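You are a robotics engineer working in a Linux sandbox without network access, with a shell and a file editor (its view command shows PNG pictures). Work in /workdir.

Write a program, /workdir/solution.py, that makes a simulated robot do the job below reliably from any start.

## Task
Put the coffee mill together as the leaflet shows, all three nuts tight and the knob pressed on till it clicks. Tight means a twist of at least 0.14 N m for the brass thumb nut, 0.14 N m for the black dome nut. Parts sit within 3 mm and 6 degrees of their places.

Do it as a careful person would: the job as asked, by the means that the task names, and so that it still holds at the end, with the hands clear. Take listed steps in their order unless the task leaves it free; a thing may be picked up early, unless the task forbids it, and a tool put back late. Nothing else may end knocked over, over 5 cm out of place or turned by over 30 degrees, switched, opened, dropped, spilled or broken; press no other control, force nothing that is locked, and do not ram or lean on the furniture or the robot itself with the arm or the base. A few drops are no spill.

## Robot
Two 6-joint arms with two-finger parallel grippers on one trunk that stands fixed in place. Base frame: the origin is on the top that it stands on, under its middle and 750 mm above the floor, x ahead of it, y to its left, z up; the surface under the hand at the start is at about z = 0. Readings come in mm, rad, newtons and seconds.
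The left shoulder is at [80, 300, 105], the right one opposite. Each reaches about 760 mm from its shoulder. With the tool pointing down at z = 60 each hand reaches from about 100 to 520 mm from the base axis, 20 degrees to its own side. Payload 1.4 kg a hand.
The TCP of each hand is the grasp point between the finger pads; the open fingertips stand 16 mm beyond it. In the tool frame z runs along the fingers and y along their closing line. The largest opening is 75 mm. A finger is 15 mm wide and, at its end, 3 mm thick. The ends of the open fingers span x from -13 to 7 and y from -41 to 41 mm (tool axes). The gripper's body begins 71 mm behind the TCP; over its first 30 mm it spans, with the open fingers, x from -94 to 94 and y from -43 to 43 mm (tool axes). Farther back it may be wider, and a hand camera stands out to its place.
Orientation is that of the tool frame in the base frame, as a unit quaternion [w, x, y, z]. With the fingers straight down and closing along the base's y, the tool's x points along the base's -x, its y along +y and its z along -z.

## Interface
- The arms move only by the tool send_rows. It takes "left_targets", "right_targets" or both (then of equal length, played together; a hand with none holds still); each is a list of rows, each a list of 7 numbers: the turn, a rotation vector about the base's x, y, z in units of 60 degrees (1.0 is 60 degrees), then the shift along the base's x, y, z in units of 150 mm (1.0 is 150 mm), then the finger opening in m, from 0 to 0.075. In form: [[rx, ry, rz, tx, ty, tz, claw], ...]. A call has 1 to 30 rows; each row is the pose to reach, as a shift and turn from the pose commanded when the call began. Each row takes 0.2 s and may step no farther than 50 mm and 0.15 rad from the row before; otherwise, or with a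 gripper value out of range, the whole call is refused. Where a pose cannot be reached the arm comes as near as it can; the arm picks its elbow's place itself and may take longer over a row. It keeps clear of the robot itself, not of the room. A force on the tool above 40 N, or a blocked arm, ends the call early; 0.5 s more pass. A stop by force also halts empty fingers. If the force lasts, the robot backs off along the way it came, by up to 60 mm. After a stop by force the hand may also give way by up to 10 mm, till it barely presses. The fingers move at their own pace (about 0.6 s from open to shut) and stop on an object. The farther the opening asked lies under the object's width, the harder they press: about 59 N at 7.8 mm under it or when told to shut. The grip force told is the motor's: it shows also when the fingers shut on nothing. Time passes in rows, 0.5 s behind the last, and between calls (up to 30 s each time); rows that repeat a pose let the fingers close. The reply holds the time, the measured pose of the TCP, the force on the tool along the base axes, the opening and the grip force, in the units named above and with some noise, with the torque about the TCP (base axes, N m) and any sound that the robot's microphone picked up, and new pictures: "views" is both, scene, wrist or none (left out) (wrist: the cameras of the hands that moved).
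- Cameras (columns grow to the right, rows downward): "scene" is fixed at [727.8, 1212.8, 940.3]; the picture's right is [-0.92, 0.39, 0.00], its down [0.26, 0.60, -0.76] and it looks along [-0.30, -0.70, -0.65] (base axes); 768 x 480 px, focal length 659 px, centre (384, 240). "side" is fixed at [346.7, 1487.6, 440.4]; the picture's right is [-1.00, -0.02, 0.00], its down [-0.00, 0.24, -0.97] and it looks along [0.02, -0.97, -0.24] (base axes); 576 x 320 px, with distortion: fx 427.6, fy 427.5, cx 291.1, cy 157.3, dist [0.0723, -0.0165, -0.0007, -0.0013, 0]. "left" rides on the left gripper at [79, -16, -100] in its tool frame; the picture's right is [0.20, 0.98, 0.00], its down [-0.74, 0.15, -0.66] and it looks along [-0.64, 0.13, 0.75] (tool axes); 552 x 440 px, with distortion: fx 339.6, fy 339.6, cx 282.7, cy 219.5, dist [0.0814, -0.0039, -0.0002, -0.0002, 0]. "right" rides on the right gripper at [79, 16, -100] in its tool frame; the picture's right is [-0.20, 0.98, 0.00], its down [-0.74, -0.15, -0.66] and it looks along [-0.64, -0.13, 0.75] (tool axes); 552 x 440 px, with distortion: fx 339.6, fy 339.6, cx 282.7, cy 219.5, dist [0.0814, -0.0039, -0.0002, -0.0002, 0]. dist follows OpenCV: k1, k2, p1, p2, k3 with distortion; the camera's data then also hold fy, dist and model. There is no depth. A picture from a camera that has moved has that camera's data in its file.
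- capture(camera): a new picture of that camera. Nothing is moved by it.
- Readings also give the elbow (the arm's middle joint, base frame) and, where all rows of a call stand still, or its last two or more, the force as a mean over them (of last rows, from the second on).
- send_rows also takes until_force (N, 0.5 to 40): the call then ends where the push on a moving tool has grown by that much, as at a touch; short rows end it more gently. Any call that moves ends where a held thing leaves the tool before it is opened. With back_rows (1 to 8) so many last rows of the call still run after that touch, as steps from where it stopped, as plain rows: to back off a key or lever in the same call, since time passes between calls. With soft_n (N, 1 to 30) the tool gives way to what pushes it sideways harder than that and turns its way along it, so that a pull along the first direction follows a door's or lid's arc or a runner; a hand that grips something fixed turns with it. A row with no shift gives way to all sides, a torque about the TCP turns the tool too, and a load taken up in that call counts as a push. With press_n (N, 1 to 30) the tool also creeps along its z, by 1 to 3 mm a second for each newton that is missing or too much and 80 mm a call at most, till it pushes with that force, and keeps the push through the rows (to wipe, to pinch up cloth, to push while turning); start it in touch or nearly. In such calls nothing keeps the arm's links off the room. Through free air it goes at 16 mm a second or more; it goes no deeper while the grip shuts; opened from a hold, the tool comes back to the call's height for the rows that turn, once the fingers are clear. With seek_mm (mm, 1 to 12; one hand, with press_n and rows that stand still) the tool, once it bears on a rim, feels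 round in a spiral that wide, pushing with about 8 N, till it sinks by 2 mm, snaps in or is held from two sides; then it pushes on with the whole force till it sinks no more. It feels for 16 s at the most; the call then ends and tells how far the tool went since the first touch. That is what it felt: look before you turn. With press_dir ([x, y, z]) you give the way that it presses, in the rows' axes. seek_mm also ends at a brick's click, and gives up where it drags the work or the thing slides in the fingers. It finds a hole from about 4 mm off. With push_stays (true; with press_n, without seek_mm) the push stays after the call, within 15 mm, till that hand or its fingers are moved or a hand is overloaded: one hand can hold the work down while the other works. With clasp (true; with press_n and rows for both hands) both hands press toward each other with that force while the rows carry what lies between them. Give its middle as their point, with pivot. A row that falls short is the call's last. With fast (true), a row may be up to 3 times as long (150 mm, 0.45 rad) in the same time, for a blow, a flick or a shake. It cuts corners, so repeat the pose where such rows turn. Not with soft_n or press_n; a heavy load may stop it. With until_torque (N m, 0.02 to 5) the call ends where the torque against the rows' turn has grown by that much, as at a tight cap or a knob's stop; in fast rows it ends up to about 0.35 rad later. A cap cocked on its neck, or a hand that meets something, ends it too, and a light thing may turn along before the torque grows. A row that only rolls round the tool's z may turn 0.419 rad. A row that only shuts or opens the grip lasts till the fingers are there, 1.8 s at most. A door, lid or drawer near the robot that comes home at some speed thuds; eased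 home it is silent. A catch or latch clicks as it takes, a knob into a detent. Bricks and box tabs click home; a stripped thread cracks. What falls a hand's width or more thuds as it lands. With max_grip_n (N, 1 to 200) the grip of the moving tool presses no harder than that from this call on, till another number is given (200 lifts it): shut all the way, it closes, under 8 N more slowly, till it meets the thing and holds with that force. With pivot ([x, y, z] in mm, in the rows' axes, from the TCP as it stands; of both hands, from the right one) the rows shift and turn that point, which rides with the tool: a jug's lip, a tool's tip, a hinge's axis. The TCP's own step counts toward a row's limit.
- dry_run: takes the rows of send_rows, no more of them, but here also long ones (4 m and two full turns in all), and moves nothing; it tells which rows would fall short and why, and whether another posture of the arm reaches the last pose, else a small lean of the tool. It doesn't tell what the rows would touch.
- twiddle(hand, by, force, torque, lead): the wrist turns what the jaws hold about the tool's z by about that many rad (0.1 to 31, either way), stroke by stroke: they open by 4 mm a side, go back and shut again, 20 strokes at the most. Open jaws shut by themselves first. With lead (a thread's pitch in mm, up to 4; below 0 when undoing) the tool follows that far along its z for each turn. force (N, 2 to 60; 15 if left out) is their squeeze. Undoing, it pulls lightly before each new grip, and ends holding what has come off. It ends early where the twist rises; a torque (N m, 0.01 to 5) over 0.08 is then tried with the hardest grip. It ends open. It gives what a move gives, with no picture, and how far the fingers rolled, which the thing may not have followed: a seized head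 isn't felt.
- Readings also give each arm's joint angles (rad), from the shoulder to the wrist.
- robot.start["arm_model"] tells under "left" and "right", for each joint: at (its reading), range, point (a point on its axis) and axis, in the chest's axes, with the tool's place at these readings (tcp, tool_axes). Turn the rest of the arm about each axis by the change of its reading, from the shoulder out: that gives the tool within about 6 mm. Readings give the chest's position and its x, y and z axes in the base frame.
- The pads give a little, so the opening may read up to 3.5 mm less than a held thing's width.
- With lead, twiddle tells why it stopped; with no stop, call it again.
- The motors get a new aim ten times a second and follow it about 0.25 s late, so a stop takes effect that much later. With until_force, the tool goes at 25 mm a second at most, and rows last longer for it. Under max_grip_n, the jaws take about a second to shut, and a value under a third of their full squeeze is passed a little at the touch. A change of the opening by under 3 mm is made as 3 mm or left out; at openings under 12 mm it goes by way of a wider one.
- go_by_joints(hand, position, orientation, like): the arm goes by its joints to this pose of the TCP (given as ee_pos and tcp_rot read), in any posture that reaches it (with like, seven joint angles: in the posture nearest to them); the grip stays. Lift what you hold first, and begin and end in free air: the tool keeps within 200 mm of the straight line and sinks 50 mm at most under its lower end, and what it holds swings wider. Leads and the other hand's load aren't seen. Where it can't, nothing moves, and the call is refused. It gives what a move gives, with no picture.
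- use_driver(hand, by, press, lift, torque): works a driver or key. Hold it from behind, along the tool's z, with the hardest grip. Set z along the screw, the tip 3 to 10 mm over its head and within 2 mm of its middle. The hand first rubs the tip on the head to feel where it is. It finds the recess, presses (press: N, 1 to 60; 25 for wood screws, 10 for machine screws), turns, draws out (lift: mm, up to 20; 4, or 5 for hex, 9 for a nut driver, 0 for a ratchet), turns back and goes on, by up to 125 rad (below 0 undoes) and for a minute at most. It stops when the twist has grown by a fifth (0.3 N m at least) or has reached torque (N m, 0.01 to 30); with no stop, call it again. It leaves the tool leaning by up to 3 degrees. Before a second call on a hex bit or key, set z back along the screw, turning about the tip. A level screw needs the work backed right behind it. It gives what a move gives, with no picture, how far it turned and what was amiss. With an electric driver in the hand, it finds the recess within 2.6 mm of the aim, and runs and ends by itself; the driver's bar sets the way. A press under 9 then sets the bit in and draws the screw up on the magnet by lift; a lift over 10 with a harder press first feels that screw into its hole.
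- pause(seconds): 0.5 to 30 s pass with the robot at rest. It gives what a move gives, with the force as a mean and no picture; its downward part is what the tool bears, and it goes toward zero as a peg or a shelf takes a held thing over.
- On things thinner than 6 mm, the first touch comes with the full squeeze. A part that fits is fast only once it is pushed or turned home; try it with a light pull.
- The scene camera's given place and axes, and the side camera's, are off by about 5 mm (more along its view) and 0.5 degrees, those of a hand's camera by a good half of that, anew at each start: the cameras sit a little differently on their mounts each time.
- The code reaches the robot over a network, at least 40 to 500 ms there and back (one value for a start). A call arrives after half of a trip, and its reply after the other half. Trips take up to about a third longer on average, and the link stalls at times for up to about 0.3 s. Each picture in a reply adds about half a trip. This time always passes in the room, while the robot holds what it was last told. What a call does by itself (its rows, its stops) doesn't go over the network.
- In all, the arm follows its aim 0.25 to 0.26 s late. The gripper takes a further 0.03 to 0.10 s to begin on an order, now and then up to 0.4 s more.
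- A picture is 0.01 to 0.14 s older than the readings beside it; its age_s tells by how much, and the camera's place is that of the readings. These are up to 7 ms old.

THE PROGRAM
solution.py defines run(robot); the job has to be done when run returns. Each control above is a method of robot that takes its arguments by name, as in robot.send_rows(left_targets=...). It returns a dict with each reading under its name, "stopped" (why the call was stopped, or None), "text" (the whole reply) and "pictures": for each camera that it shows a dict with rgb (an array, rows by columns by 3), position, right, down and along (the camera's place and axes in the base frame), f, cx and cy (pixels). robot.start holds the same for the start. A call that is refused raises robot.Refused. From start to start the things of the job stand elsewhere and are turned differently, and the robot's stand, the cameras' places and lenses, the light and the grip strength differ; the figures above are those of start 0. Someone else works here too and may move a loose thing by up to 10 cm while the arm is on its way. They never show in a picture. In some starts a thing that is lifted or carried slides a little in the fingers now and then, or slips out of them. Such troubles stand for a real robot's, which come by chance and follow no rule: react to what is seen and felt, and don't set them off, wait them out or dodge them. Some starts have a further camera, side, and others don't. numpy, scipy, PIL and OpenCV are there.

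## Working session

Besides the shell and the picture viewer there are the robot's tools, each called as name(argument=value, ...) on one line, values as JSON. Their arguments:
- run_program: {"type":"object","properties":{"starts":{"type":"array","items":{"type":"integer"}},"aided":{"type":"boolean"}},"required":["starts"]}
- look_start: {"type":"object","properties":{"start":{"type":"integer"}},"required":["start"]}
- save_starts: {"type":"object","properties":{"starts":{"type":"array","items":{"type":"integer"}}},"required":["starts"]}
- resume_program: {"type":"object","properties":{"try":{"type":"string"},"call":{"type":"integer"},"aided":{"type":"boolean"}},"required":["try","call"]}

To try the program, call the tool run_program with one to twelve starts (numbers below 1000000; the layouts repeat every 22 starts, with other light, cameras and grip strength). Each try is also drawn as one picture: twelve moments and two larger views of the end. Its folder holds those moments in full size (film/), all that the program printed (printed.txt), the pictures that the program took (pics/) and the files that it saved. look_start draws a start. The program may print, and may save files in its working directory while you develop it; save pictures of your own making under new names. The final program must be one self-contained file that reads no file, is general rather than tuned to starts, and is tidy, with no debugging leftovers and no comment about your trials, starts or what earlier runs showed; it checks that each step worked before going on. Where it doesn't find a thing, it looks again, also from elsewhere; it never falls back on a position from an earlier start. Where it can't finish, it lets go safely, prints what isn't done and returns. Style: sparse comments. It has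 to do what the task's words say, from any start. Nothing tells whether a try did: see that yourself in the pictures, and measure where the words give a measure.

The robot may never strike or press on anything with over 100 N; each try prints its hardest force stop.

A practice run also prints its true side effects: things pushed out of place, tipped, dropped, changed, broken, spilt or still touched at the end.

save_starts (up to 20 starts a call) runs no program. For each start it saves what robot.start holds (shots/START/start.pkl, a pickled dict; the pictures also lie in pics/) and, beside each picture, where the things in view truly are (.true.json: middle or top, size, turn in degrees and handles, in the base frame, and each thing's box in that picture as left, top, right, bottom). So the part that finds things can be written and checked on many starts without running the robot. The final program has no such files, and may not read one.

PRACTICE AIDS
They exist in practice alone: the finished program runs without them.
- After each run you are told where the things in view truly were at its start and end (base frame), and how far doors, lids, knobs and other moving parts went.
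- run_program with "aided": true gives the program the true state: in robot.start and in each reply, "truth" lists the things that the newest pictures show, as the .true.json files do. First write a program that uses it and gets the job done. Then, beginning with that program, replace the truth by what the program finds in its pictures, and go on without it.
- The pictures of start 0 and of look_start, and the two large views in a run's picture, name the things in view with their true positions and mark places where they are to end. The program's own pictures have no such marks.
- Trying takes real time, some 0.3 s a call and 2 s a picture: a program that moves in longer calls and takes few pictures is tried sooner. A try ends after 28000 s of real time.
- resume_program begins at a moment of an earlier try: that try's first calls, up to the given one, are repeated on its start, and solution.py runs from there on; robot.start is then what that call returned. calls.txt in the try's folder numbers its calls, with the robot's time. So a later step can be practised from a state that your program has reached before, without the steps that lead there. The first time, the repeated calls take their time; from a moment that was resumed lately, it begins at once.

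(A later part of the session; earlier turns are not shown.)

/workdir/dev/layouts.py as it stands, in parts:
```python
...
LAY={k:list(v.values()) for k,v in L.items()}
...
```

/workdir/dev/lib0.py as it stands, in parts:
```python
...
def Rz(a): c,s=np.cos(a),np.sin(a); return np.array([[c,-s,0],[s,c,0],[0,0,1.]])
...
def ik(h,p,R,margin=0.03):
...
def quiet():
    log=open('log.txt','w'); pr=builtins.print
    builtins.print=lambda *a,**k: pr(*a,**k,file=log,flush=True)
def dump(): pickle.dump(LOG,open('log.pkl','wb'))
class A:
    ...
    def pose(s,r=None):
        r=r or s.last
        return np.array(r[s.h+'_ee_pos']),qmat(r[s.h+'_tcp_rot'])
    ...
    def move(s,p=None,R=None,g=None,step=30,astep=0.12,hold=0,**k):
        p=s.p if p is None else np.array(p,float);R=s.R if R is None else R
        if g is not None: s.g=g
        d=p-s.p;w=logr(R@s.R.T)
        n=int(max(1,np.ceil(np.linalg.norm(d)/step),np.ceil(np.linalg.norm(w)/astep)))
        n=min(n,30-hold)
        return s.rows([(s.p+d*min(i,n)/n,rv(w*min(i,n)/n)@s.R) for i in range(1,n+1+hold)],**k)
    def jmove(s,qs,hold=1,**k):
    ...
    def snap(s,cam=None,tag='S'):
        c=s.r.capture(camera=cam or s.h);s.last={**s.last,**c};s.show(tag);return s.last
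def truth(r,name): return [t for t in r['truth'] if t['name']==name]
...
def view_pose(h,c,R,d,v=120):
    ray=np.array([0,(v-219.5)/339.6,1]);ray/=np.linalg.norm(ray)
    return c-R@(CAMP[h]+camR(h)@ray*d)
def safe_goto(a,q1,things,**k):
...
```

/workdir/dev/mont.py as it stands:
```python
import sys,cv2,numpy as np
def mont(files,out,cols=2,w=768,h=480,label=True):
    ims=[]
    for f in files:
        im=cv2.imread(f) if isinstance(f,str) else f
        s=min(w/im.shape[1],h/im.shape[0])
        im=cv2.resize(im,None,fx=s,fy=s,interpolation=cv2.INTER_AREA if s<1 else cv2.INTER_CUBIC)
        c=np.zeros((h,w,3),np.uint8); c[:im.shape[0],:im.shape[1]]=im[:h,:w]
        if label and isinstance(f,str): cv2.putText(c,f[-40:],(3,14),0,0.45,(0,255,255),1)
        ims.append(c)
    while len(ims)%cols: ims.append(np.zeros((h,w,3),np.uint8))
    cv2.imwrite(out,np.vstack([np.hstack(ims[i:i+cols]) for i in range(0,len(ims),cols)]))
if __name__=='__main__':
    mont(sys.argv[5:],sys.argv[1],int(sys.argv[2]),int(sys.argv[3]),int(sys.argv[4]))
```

View /workdir/view/a.png

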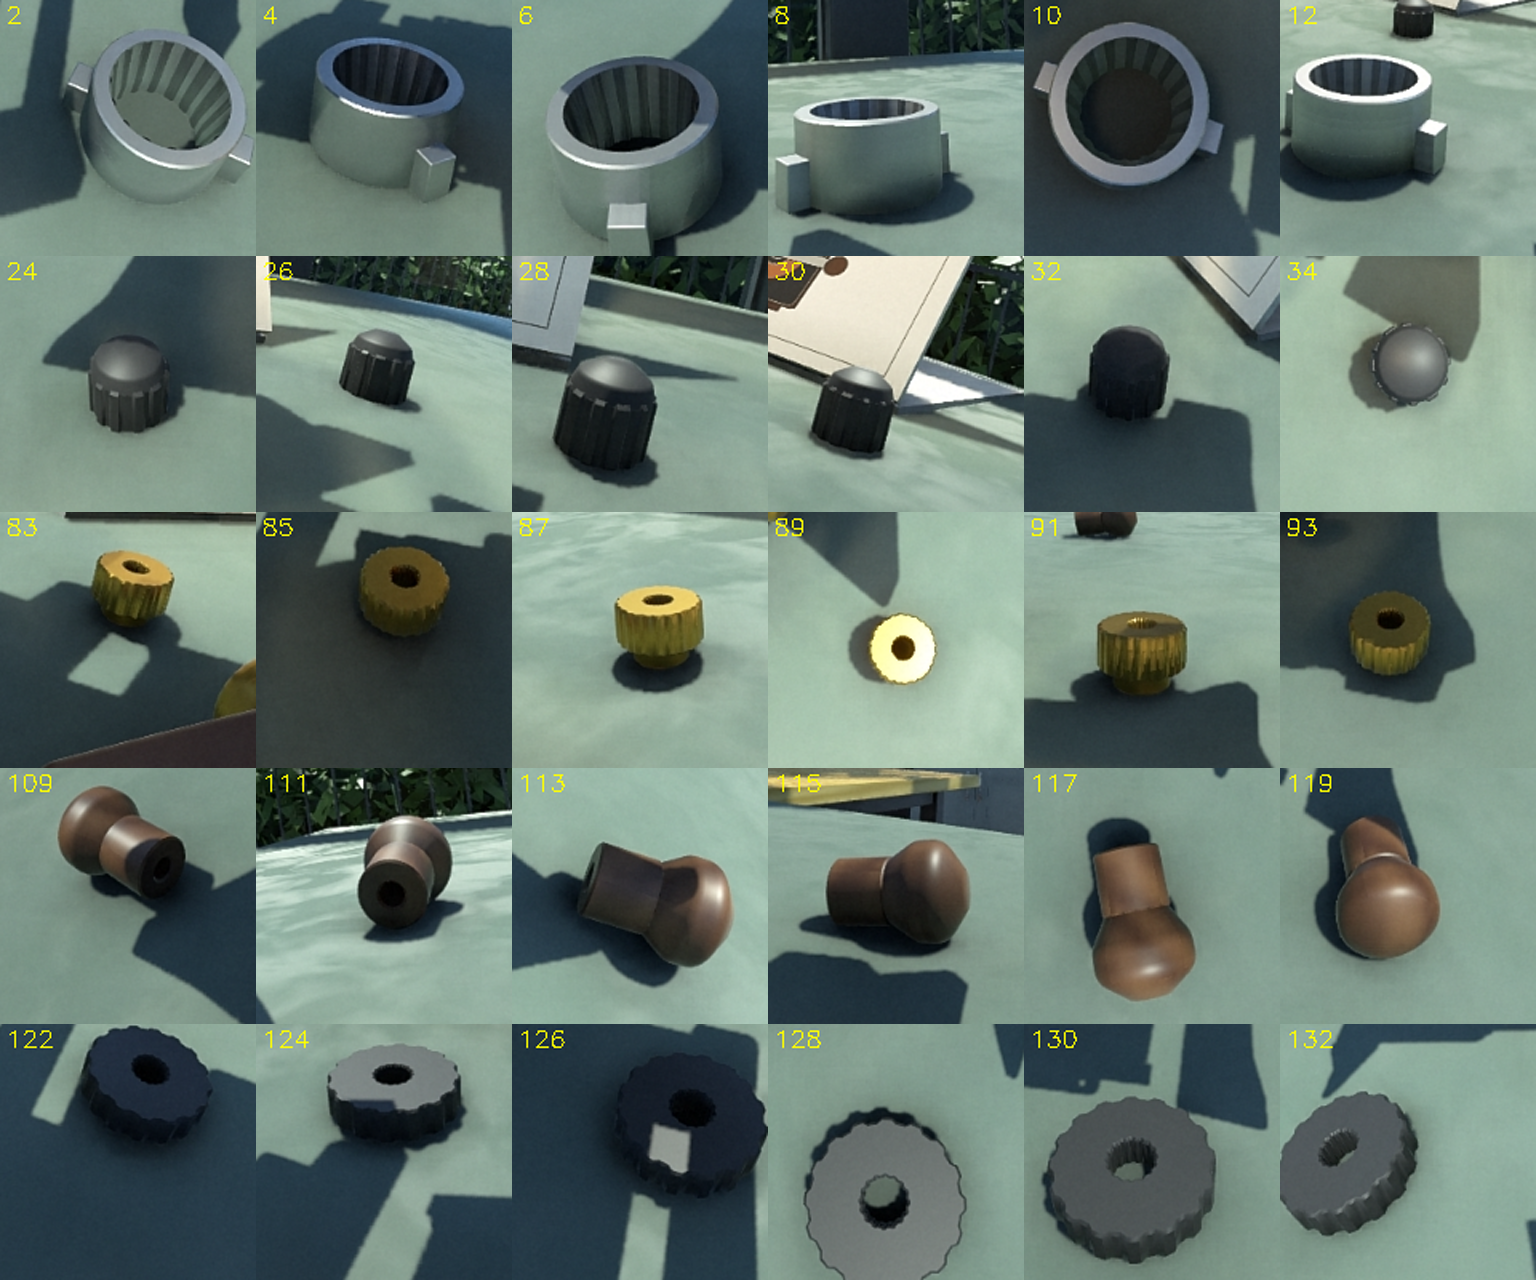

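View /workdir/view/b.png

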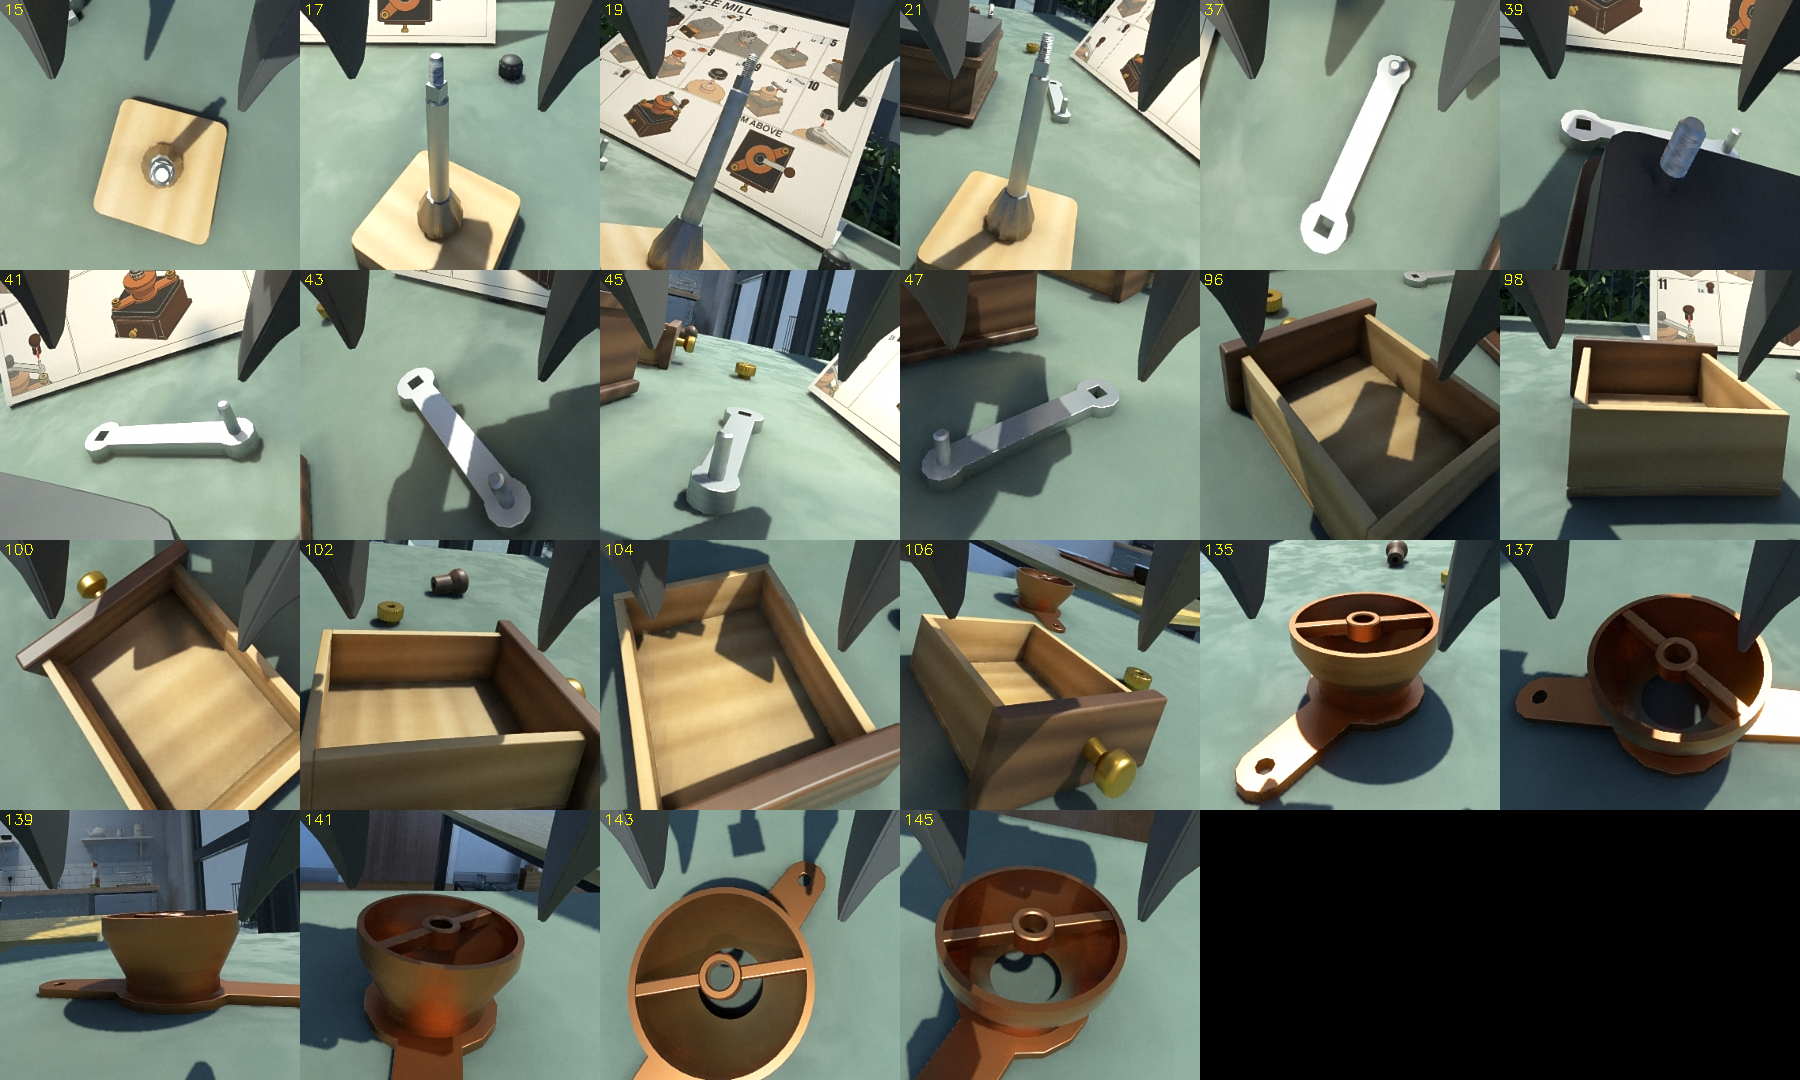

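View /workdir/view/c.png

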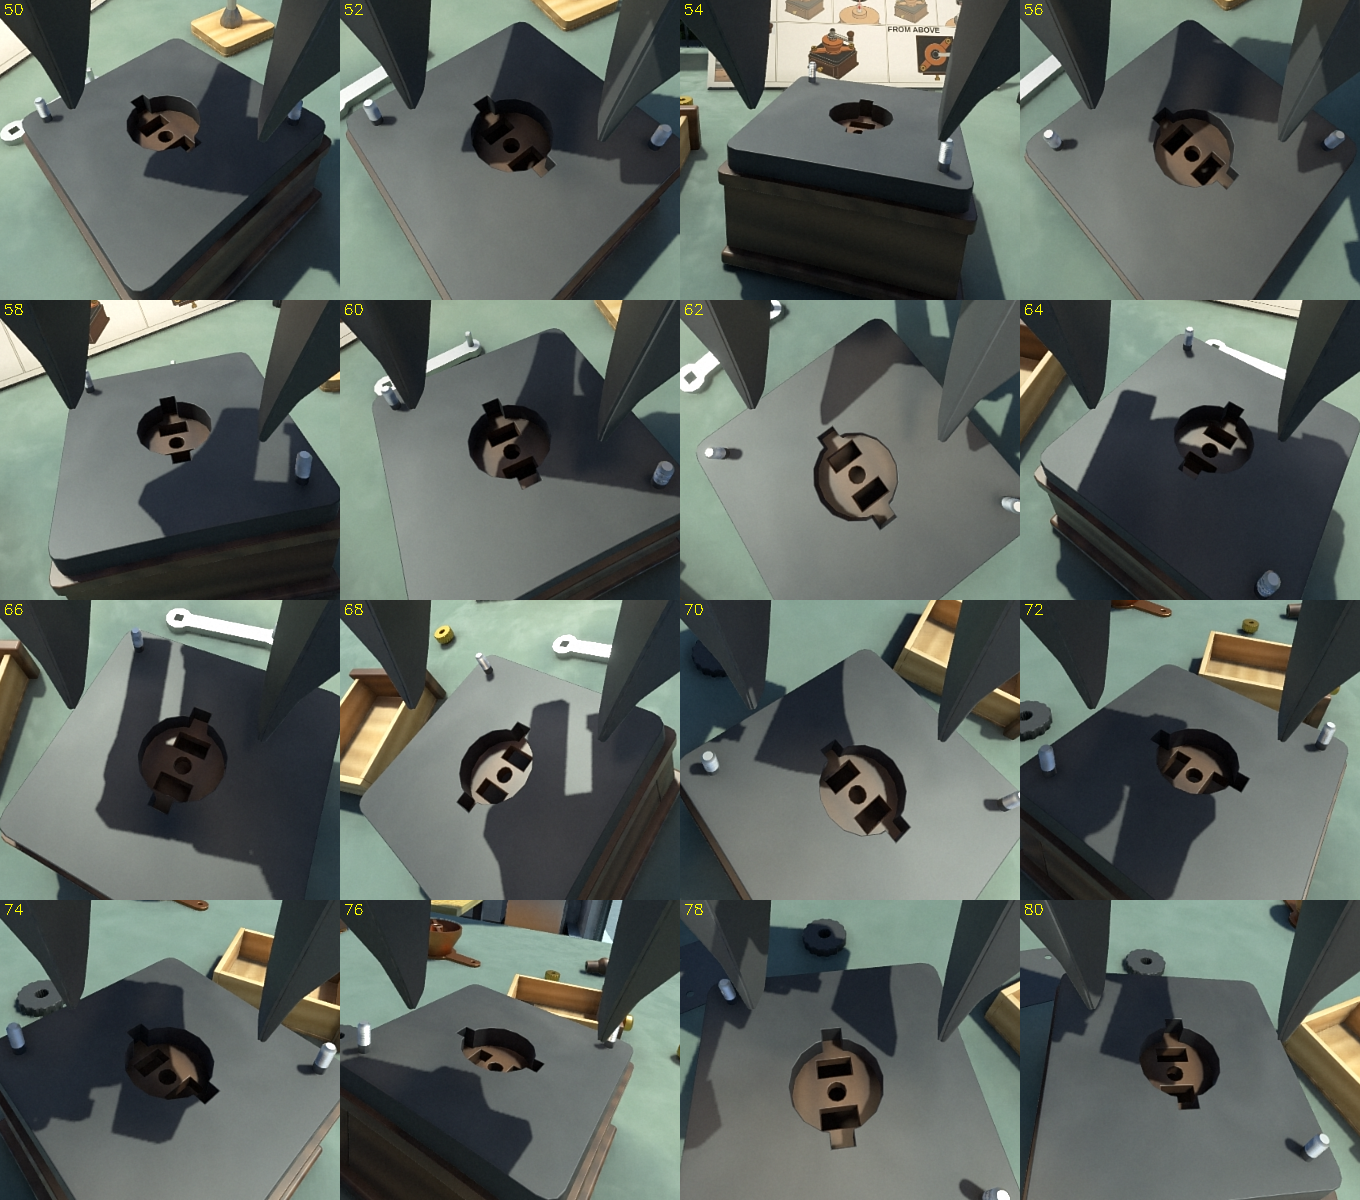

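```bash
cd /workdir
cat > solution.py <<'E'
import sys; sys.path.insert(0,'/workdir/dev')
from lib0 import *
from layouts import LAY
def run(robot):
    quiet()
    a=A(robot,'left');b=A(robot,'right');th=LAY[11]
    a.jmove([np.array([0,-.4,1.3,.3,0,0])])
    for g in(.075,.055,.04,.022,.01,0):
        a.move(g=g,hold=4);a.snap(tag='S sky')
    b.jmove([np.array([0,-.4,1.3,.3,0,0])])
    for g in(.075,.04,0,.075):
        b.move(g=g,hold=4);b.snap(tag='S sky')
    a.g=.075
    c=np.array([280,60,230.])
    safe_goto(a,ik('left',c+[0,0,-60],tool(-.8,.2,0)),th)
    Rb=tool(1.05,.95,0)
    b.jmove([ik('right',view_pose('right',c,Rb,290,150),Rb)],hold=2);b.snap(tag='S grip')
    for R,g in((tool(-.8,.2,.6),.075),(tool(-.8,.2,-.6),.075),(tool(-.8,.2,-1.3),.075),(tool(-.8,.2,1.5),.075),(tool(-.8,.2,.27),.03),(tool(-.8,.2,-1.3),.03)):
        a.g=g;a.jmove([ik('left',c+[0,0,-60],R)],hold=3);b.last=a.last;b.snap(tag='S grip')
    dump()
    a.g=0
    B=truth(robot.start,'coffee mill body')[0];c=np.array(B['centre']);M=Rz(np.radians(B['yaw']))
    n=M@[0,1,0];R=tool(np.arctan2(c[1]-300,c[0]-60),0,0)
    a.jmove([np.array([0,-.3,1.5,1.1,0,0])])
    p=c+n*110;p[2]=140
    a.jmove([ik('left',p,R)]);p[2]=78;a.move(p)
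    for i in range(14):
        a.move(a.p-n*5,step=2,hold=2)
        if i%3==1: a.snap('scene');print(truth(a.last,'coffee mill body'))
        if a.short: break
    a.move(a.p+n*25);a.snap('scene');print(truth(a.last,'coffee mill body'))
    dump()
E
```

```text
(no output)
```

run_program(starts=[11], aided=true)

```text
start 11: the program ran to its end; ended at 100 s after 62 calls; force stops 0; side effects: mill body is still touched; picture: runs/009_start11/film.png
truly, at the start (base frame, mm): coffee mill body middle [225.0, 406.0, 47.0], turned 158.0 degrees; grounds drawer middle [280.0, 586.0, 21.0], turned 89.0 degrees; ring burr middle [304.0, 54.0, 11.0], turned 105.0 degrees; burr spindle middle [263.0, 193.0, 63.0], turned -121.0 degrees; copper hopper middle [68.0, 748.0, 23.0], turned 117.0 degrees; hopper lid middle [162.0, 23.0, 7.0], turned 65.0 degrees; grind wheel middle [80.0, 472.0, 5.0], turned -178.0 degrees; steel crank middle [370.0, 376.0, 12.0], turned -106.0 degrees; brass thumb nut middle [260.0, 717.0, 8.0], turned 145.0 degrees; brass thumb nut middle [405.0, 570.0, 8.0], turned 129.0 degrees; black dome nut middle [411.0, 129.0, 10.0], turned -140.0 degrees; crank knob middle [334.0, 792.0, 13.0], turned -171.0 degrees; ring shelf middle [341.0, -270.0, 6.0], turned -90.0 degrees; leaflet middle [561.0, 344.0, 133.0], turned -92.0 degrees; wooden pillar middle [228.0, -280.0, 60.0], turned -90.0 degrees; wooden pillar middle [228.0, -330.0, 60.0], turned -90.0 degrees
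truly, at the end (base frame, mm): coffee mill body middle [225.0, 406.0, 47.0], turned 158.0 degrees; grounds drawer middle [280.0, 586.0, 21.0], turned 89.0 degrees; ring burr middle [304.0, 54.0, 11.0], turned 105.0 degrees; burr spindle middle [263.0, 193.0, 63.0], turned -121.0 degrees; copper hopper middle [68.0, 748.0, 23.0], turned 117.0 degrees; hopper lid middle [162.0, 23.0, 7.0], turned 65.0 degrees; grind wheel middle [80.0, 472.0, 5.0], turned -178.0 degrees; steel crank middle [370.0, 376.0, 12.0], turned -106.0 degrees; brass thumb nut middle [260.0, 717.0, 8.0], turned 145.0 degrees; brass thumb nut middle [405.0, 570.0, 8.0], turned 129.0 degrees; black dome nut middle [411.0, 129.0, 10.0], turned -140.0 degrees; crank knob middle [334.0, 792.0, 13.0], turned -171.0 degrees; spindle block middle [263.0, 193.0, 7.0], turned -121.0 degrees; ring shelf middle [218.0, -165.0, 6.0], turned -90.0 degrees; wooden pillar middle [176.0, -280.0, 60.0], turned -90.0 degrees; wooden pillar middle [228.0, -280.0, 60.0], turned -90.0 degrees
```

```bash
cd /workdir; tail -32 runs/009_start11/log.txt | grep -v ' S ' | cut -c1-170;  python3 - <<'E'
import cv2,glob,sys,pickle
sys.path.insert(0,'dev')
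from mont import mont
L=pickle.load(open('runs/009_start11/log.pkl','rb'))
ims=[]
for i,e in enumerate(L):
    if e['tag']=='S grip':
        im=e['r']['pictures']['right']['rgb'][::-1,::-1,::-1].copy();im=(255*(im/255.)**.6).astype('uint8');cv2.putText(im,str(i),(3,14),0,.5,(0,255,255),1);ims.append(im)
ims.append(cv2.imread(sorted(glob.glob('runs/009_start11/pics/*scene.png'))[-2])[100:380,250:600])
mont(ims,'view/a.png',4,460,366)
print([(i,e['hand']) for i,e in enumerate(L) if e['tag']=='S sky'])
E
```

```text
36 M t63.5 p [280.2  59.8 169.1] dp [ 0.2 -0.2 -0.9] dq [-0.  5. -3.  2. -0.  6.] F [1.7, -1.3, 0.2] T [-0.06, 0.03, 0.01] w 29.9 0.1 
38 M t68.3 p [358.5 298.4 306. ] dp [ 0.1 -1.6 -3. ] dq [-9.  3.  4.  3.  7. -2.] F [-0.6, 0.1, -1.3] T [0.05, 0.06, -0.03] w 0.0 44.5 
39 M t70.8 p [185.7 305.2 139.4] dp [ 1.9  1.2 -0.6] dq [ -0.   6.  -2.  -6.   3. -11.] F [1.5, 0.2, 0.8] T [0.04, -0.01, 0.0] w 0.0 44.7 
40 M t72.2 p [184.8 304.6  80.2] dp [1.  0.6 2.2] dq [ -0.   5. -11.   9.   3.   1.] F [2.1, -0.1, 3.2] T [-0.01, 0.04, 0.02] w 0.0 44.7 
41 M t73.9 p [185.8 308.   79.1] dp [ 0.1 -0.6  1.1] dq [-9.  1. -4.  5.  3.  8.] F [0.3, -1.0, 1.5] T [-0.03, 0.05, 0.03] w 0.0 44.3 
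42 M t75.7 p [185.9 312.7  77.8] dp [-1.6 -0.6 -0.2] dq [-6. -1.  3.  5.  3.  5.] F [-1.0, -0.4, -0.5] T [0.04, 0.01, 0.03] w 0.0 44.4 
[{'name': 'coffee mill body', 'centre': [225.0, 406.0, 47.0], 'size': [140.0, 138.0, 93.0], 'yaw': 158.0, 'tilt': 0, 'foot_top_z': [0.0, 93.0]}]
44 M t77.8 p [187.9 317.3  77.1] dp [-1.5 -0.6 -0.9] dq [-6.  3.  3.  5.  3.  6.] F [-2.1, -0.9, -0.3] T [-0.02, 0.04, 0.03] w 0.0 44.5 
45 M t79.6 p [189.5 320.9  77.2] dp [-1.8 -1.7 -0.8] dq [-11.   0.   4.   4.   3.  12.] F [-2.3, -1.9, -1.4] T [0.0, 0.02, 0.05] w 0.0 44.5 
46 M t81.4 p [192.2 326.4  77.2] dp [-1.  -0.8 -0.8] dq [-7.  4.  2.  1.  5.  8.] F [-1.2, -1.5, -0.1] T [0.02, 0.02, 0.01] w 0.0 45.3 
[{'name': 'coffee mill body', 'centre': [225.0, 406.0, 47.0], 'size': [140.0, 138.0, 93.0], 'yaw': 158.0, 'tilt': 0, 'foot_top_z': [0.0, 93.0]}]
48 M t83.5 p [192.7 327.1  77.6] dp [-2.3 -4.7 -0.4] dq [ -9.   2.   4.  11. -12.  11.] F [-0.6, -2.4, -1.4] T [0.02, -0.02, 0.02] w 0.0 45.1 
49 M t85.2 p [192.7 327.2  78.4] dp [-4.2 -9.3  0.4] dq [-14.   4.   4.  25. -28.  15.] F [-1.2, -4.9, -1.6] T [0.1, -0.05, -0.06] w 0.0 44.5 
50 M t87.0 p [192.8 327.4  78.8] dp [ -6.  -13.7   0.8] dq [-19.  -3.   9.  32. -46.  20.] F [-2.5, -4.4, -0.9] T [0.11, -0.04, -0.04] w 0.0 44.5 
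[{'name': 'coffee mill body', 'centre': [225.0, 406.0, 47.0], 'size': [140.0, 138.0, 93.0], 'yaw': 158.0, 'tilt': 0, 'foot_top_z': [0.0, 93.0]}]
52 M t89.2 p [193.2 327.8  79.4] dp [ -7.5 -17.9   1.4] dq [-19.   2.   9.  46. -65.  20.] F [-0.1, -7.1, -1.4] T [0.09, -0.08, -0.03] w 0.0 44.5 
53 M t90.9 p [193.4 328.   80.1] dp [ -9.1 -22.4   2.1] dq [-22.   3.  10.  58. -79.  27.] F [-1.9, -6.7, -0.6] T [0.06, 0.0, -0.07] w 0.0 44.5 
54 M t92.7 p [193.4 328.6  81. ] dp [-11.  -26.4   3. ] dq [-23.  -3.  11.  72. -93.  27.] F [-0.7, -7.8, -0.4] T [0.07, -0.03, -0.1] w 0.0 44.4 
[{'name': 'coffee mill body', 'centre': [225.0, 406.0, 47.0], 'size': [140.0, 138.0, 93.0], 'yaw': 158.0, 'tilt': 0, 'foot_top_z': [0.0, 93.0]}]
56 M t94.8 p [193.5 329.   81.6] dp [-12.8 -30.6   3.6] dq [ -27.   -0.   14.   85. -107.   31.] F [-1.9, -9.1, -0.1] T [0.0, -0.06, -0.06] w 0.0 44.2 
57 M t96.6 p [192.8 332.   83.7] dp [-15.3 -32.3   5.7] dq [ -25.   -5.   13.  101. -108.   30.] F [-1.6, -8.3, 1.4] T [0.09, -0.05, -0.08] w 0.0 44.5 
58 M t98.3 p [193.2 332.3  84.2] dp [-16.8 -36.6   6.2] dq [ -27.   -2.   15.  115. -122.   32.] F [-2.0, -10.2, 1.5] T [0.06, -0.05, -0.09] w 0.0 44.4 
[{'name': 'coffee mill body', 'centre': [225.0, 406.0, 47.0], 'size': [140.0, 138.0, 93.0], 'yaw': 158.0, 'tilt': 0, 'foot_top_z': [0.0, 93.0]}]
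60 M t99.7 p [192.3 331.   82.2] dp [ -8.4 -14.7   4.2] dq [ -3.   2.  -3.  58. -61.   6.] F [1.9, 0.3, 6.8] T [-0.08, -0.02, -0.05] w 0.0 44.6 
[{'name': 'coffee mill body', 'centre': [225.0, 406.0, 47.0], 'size': [140.0, 138.0, 93.0], 'yaw': 158.0, 'tilt': 0, 'foot_top_z': [0.0, 93.0]}]
[(2, 'left'), (4, 'left'), (6, 'left'), (8, 'left'), (10, 'left'), (12, 'left'), (15, 'right'), (17, 'right'), (19, 'right'), (21, 'right')]
```

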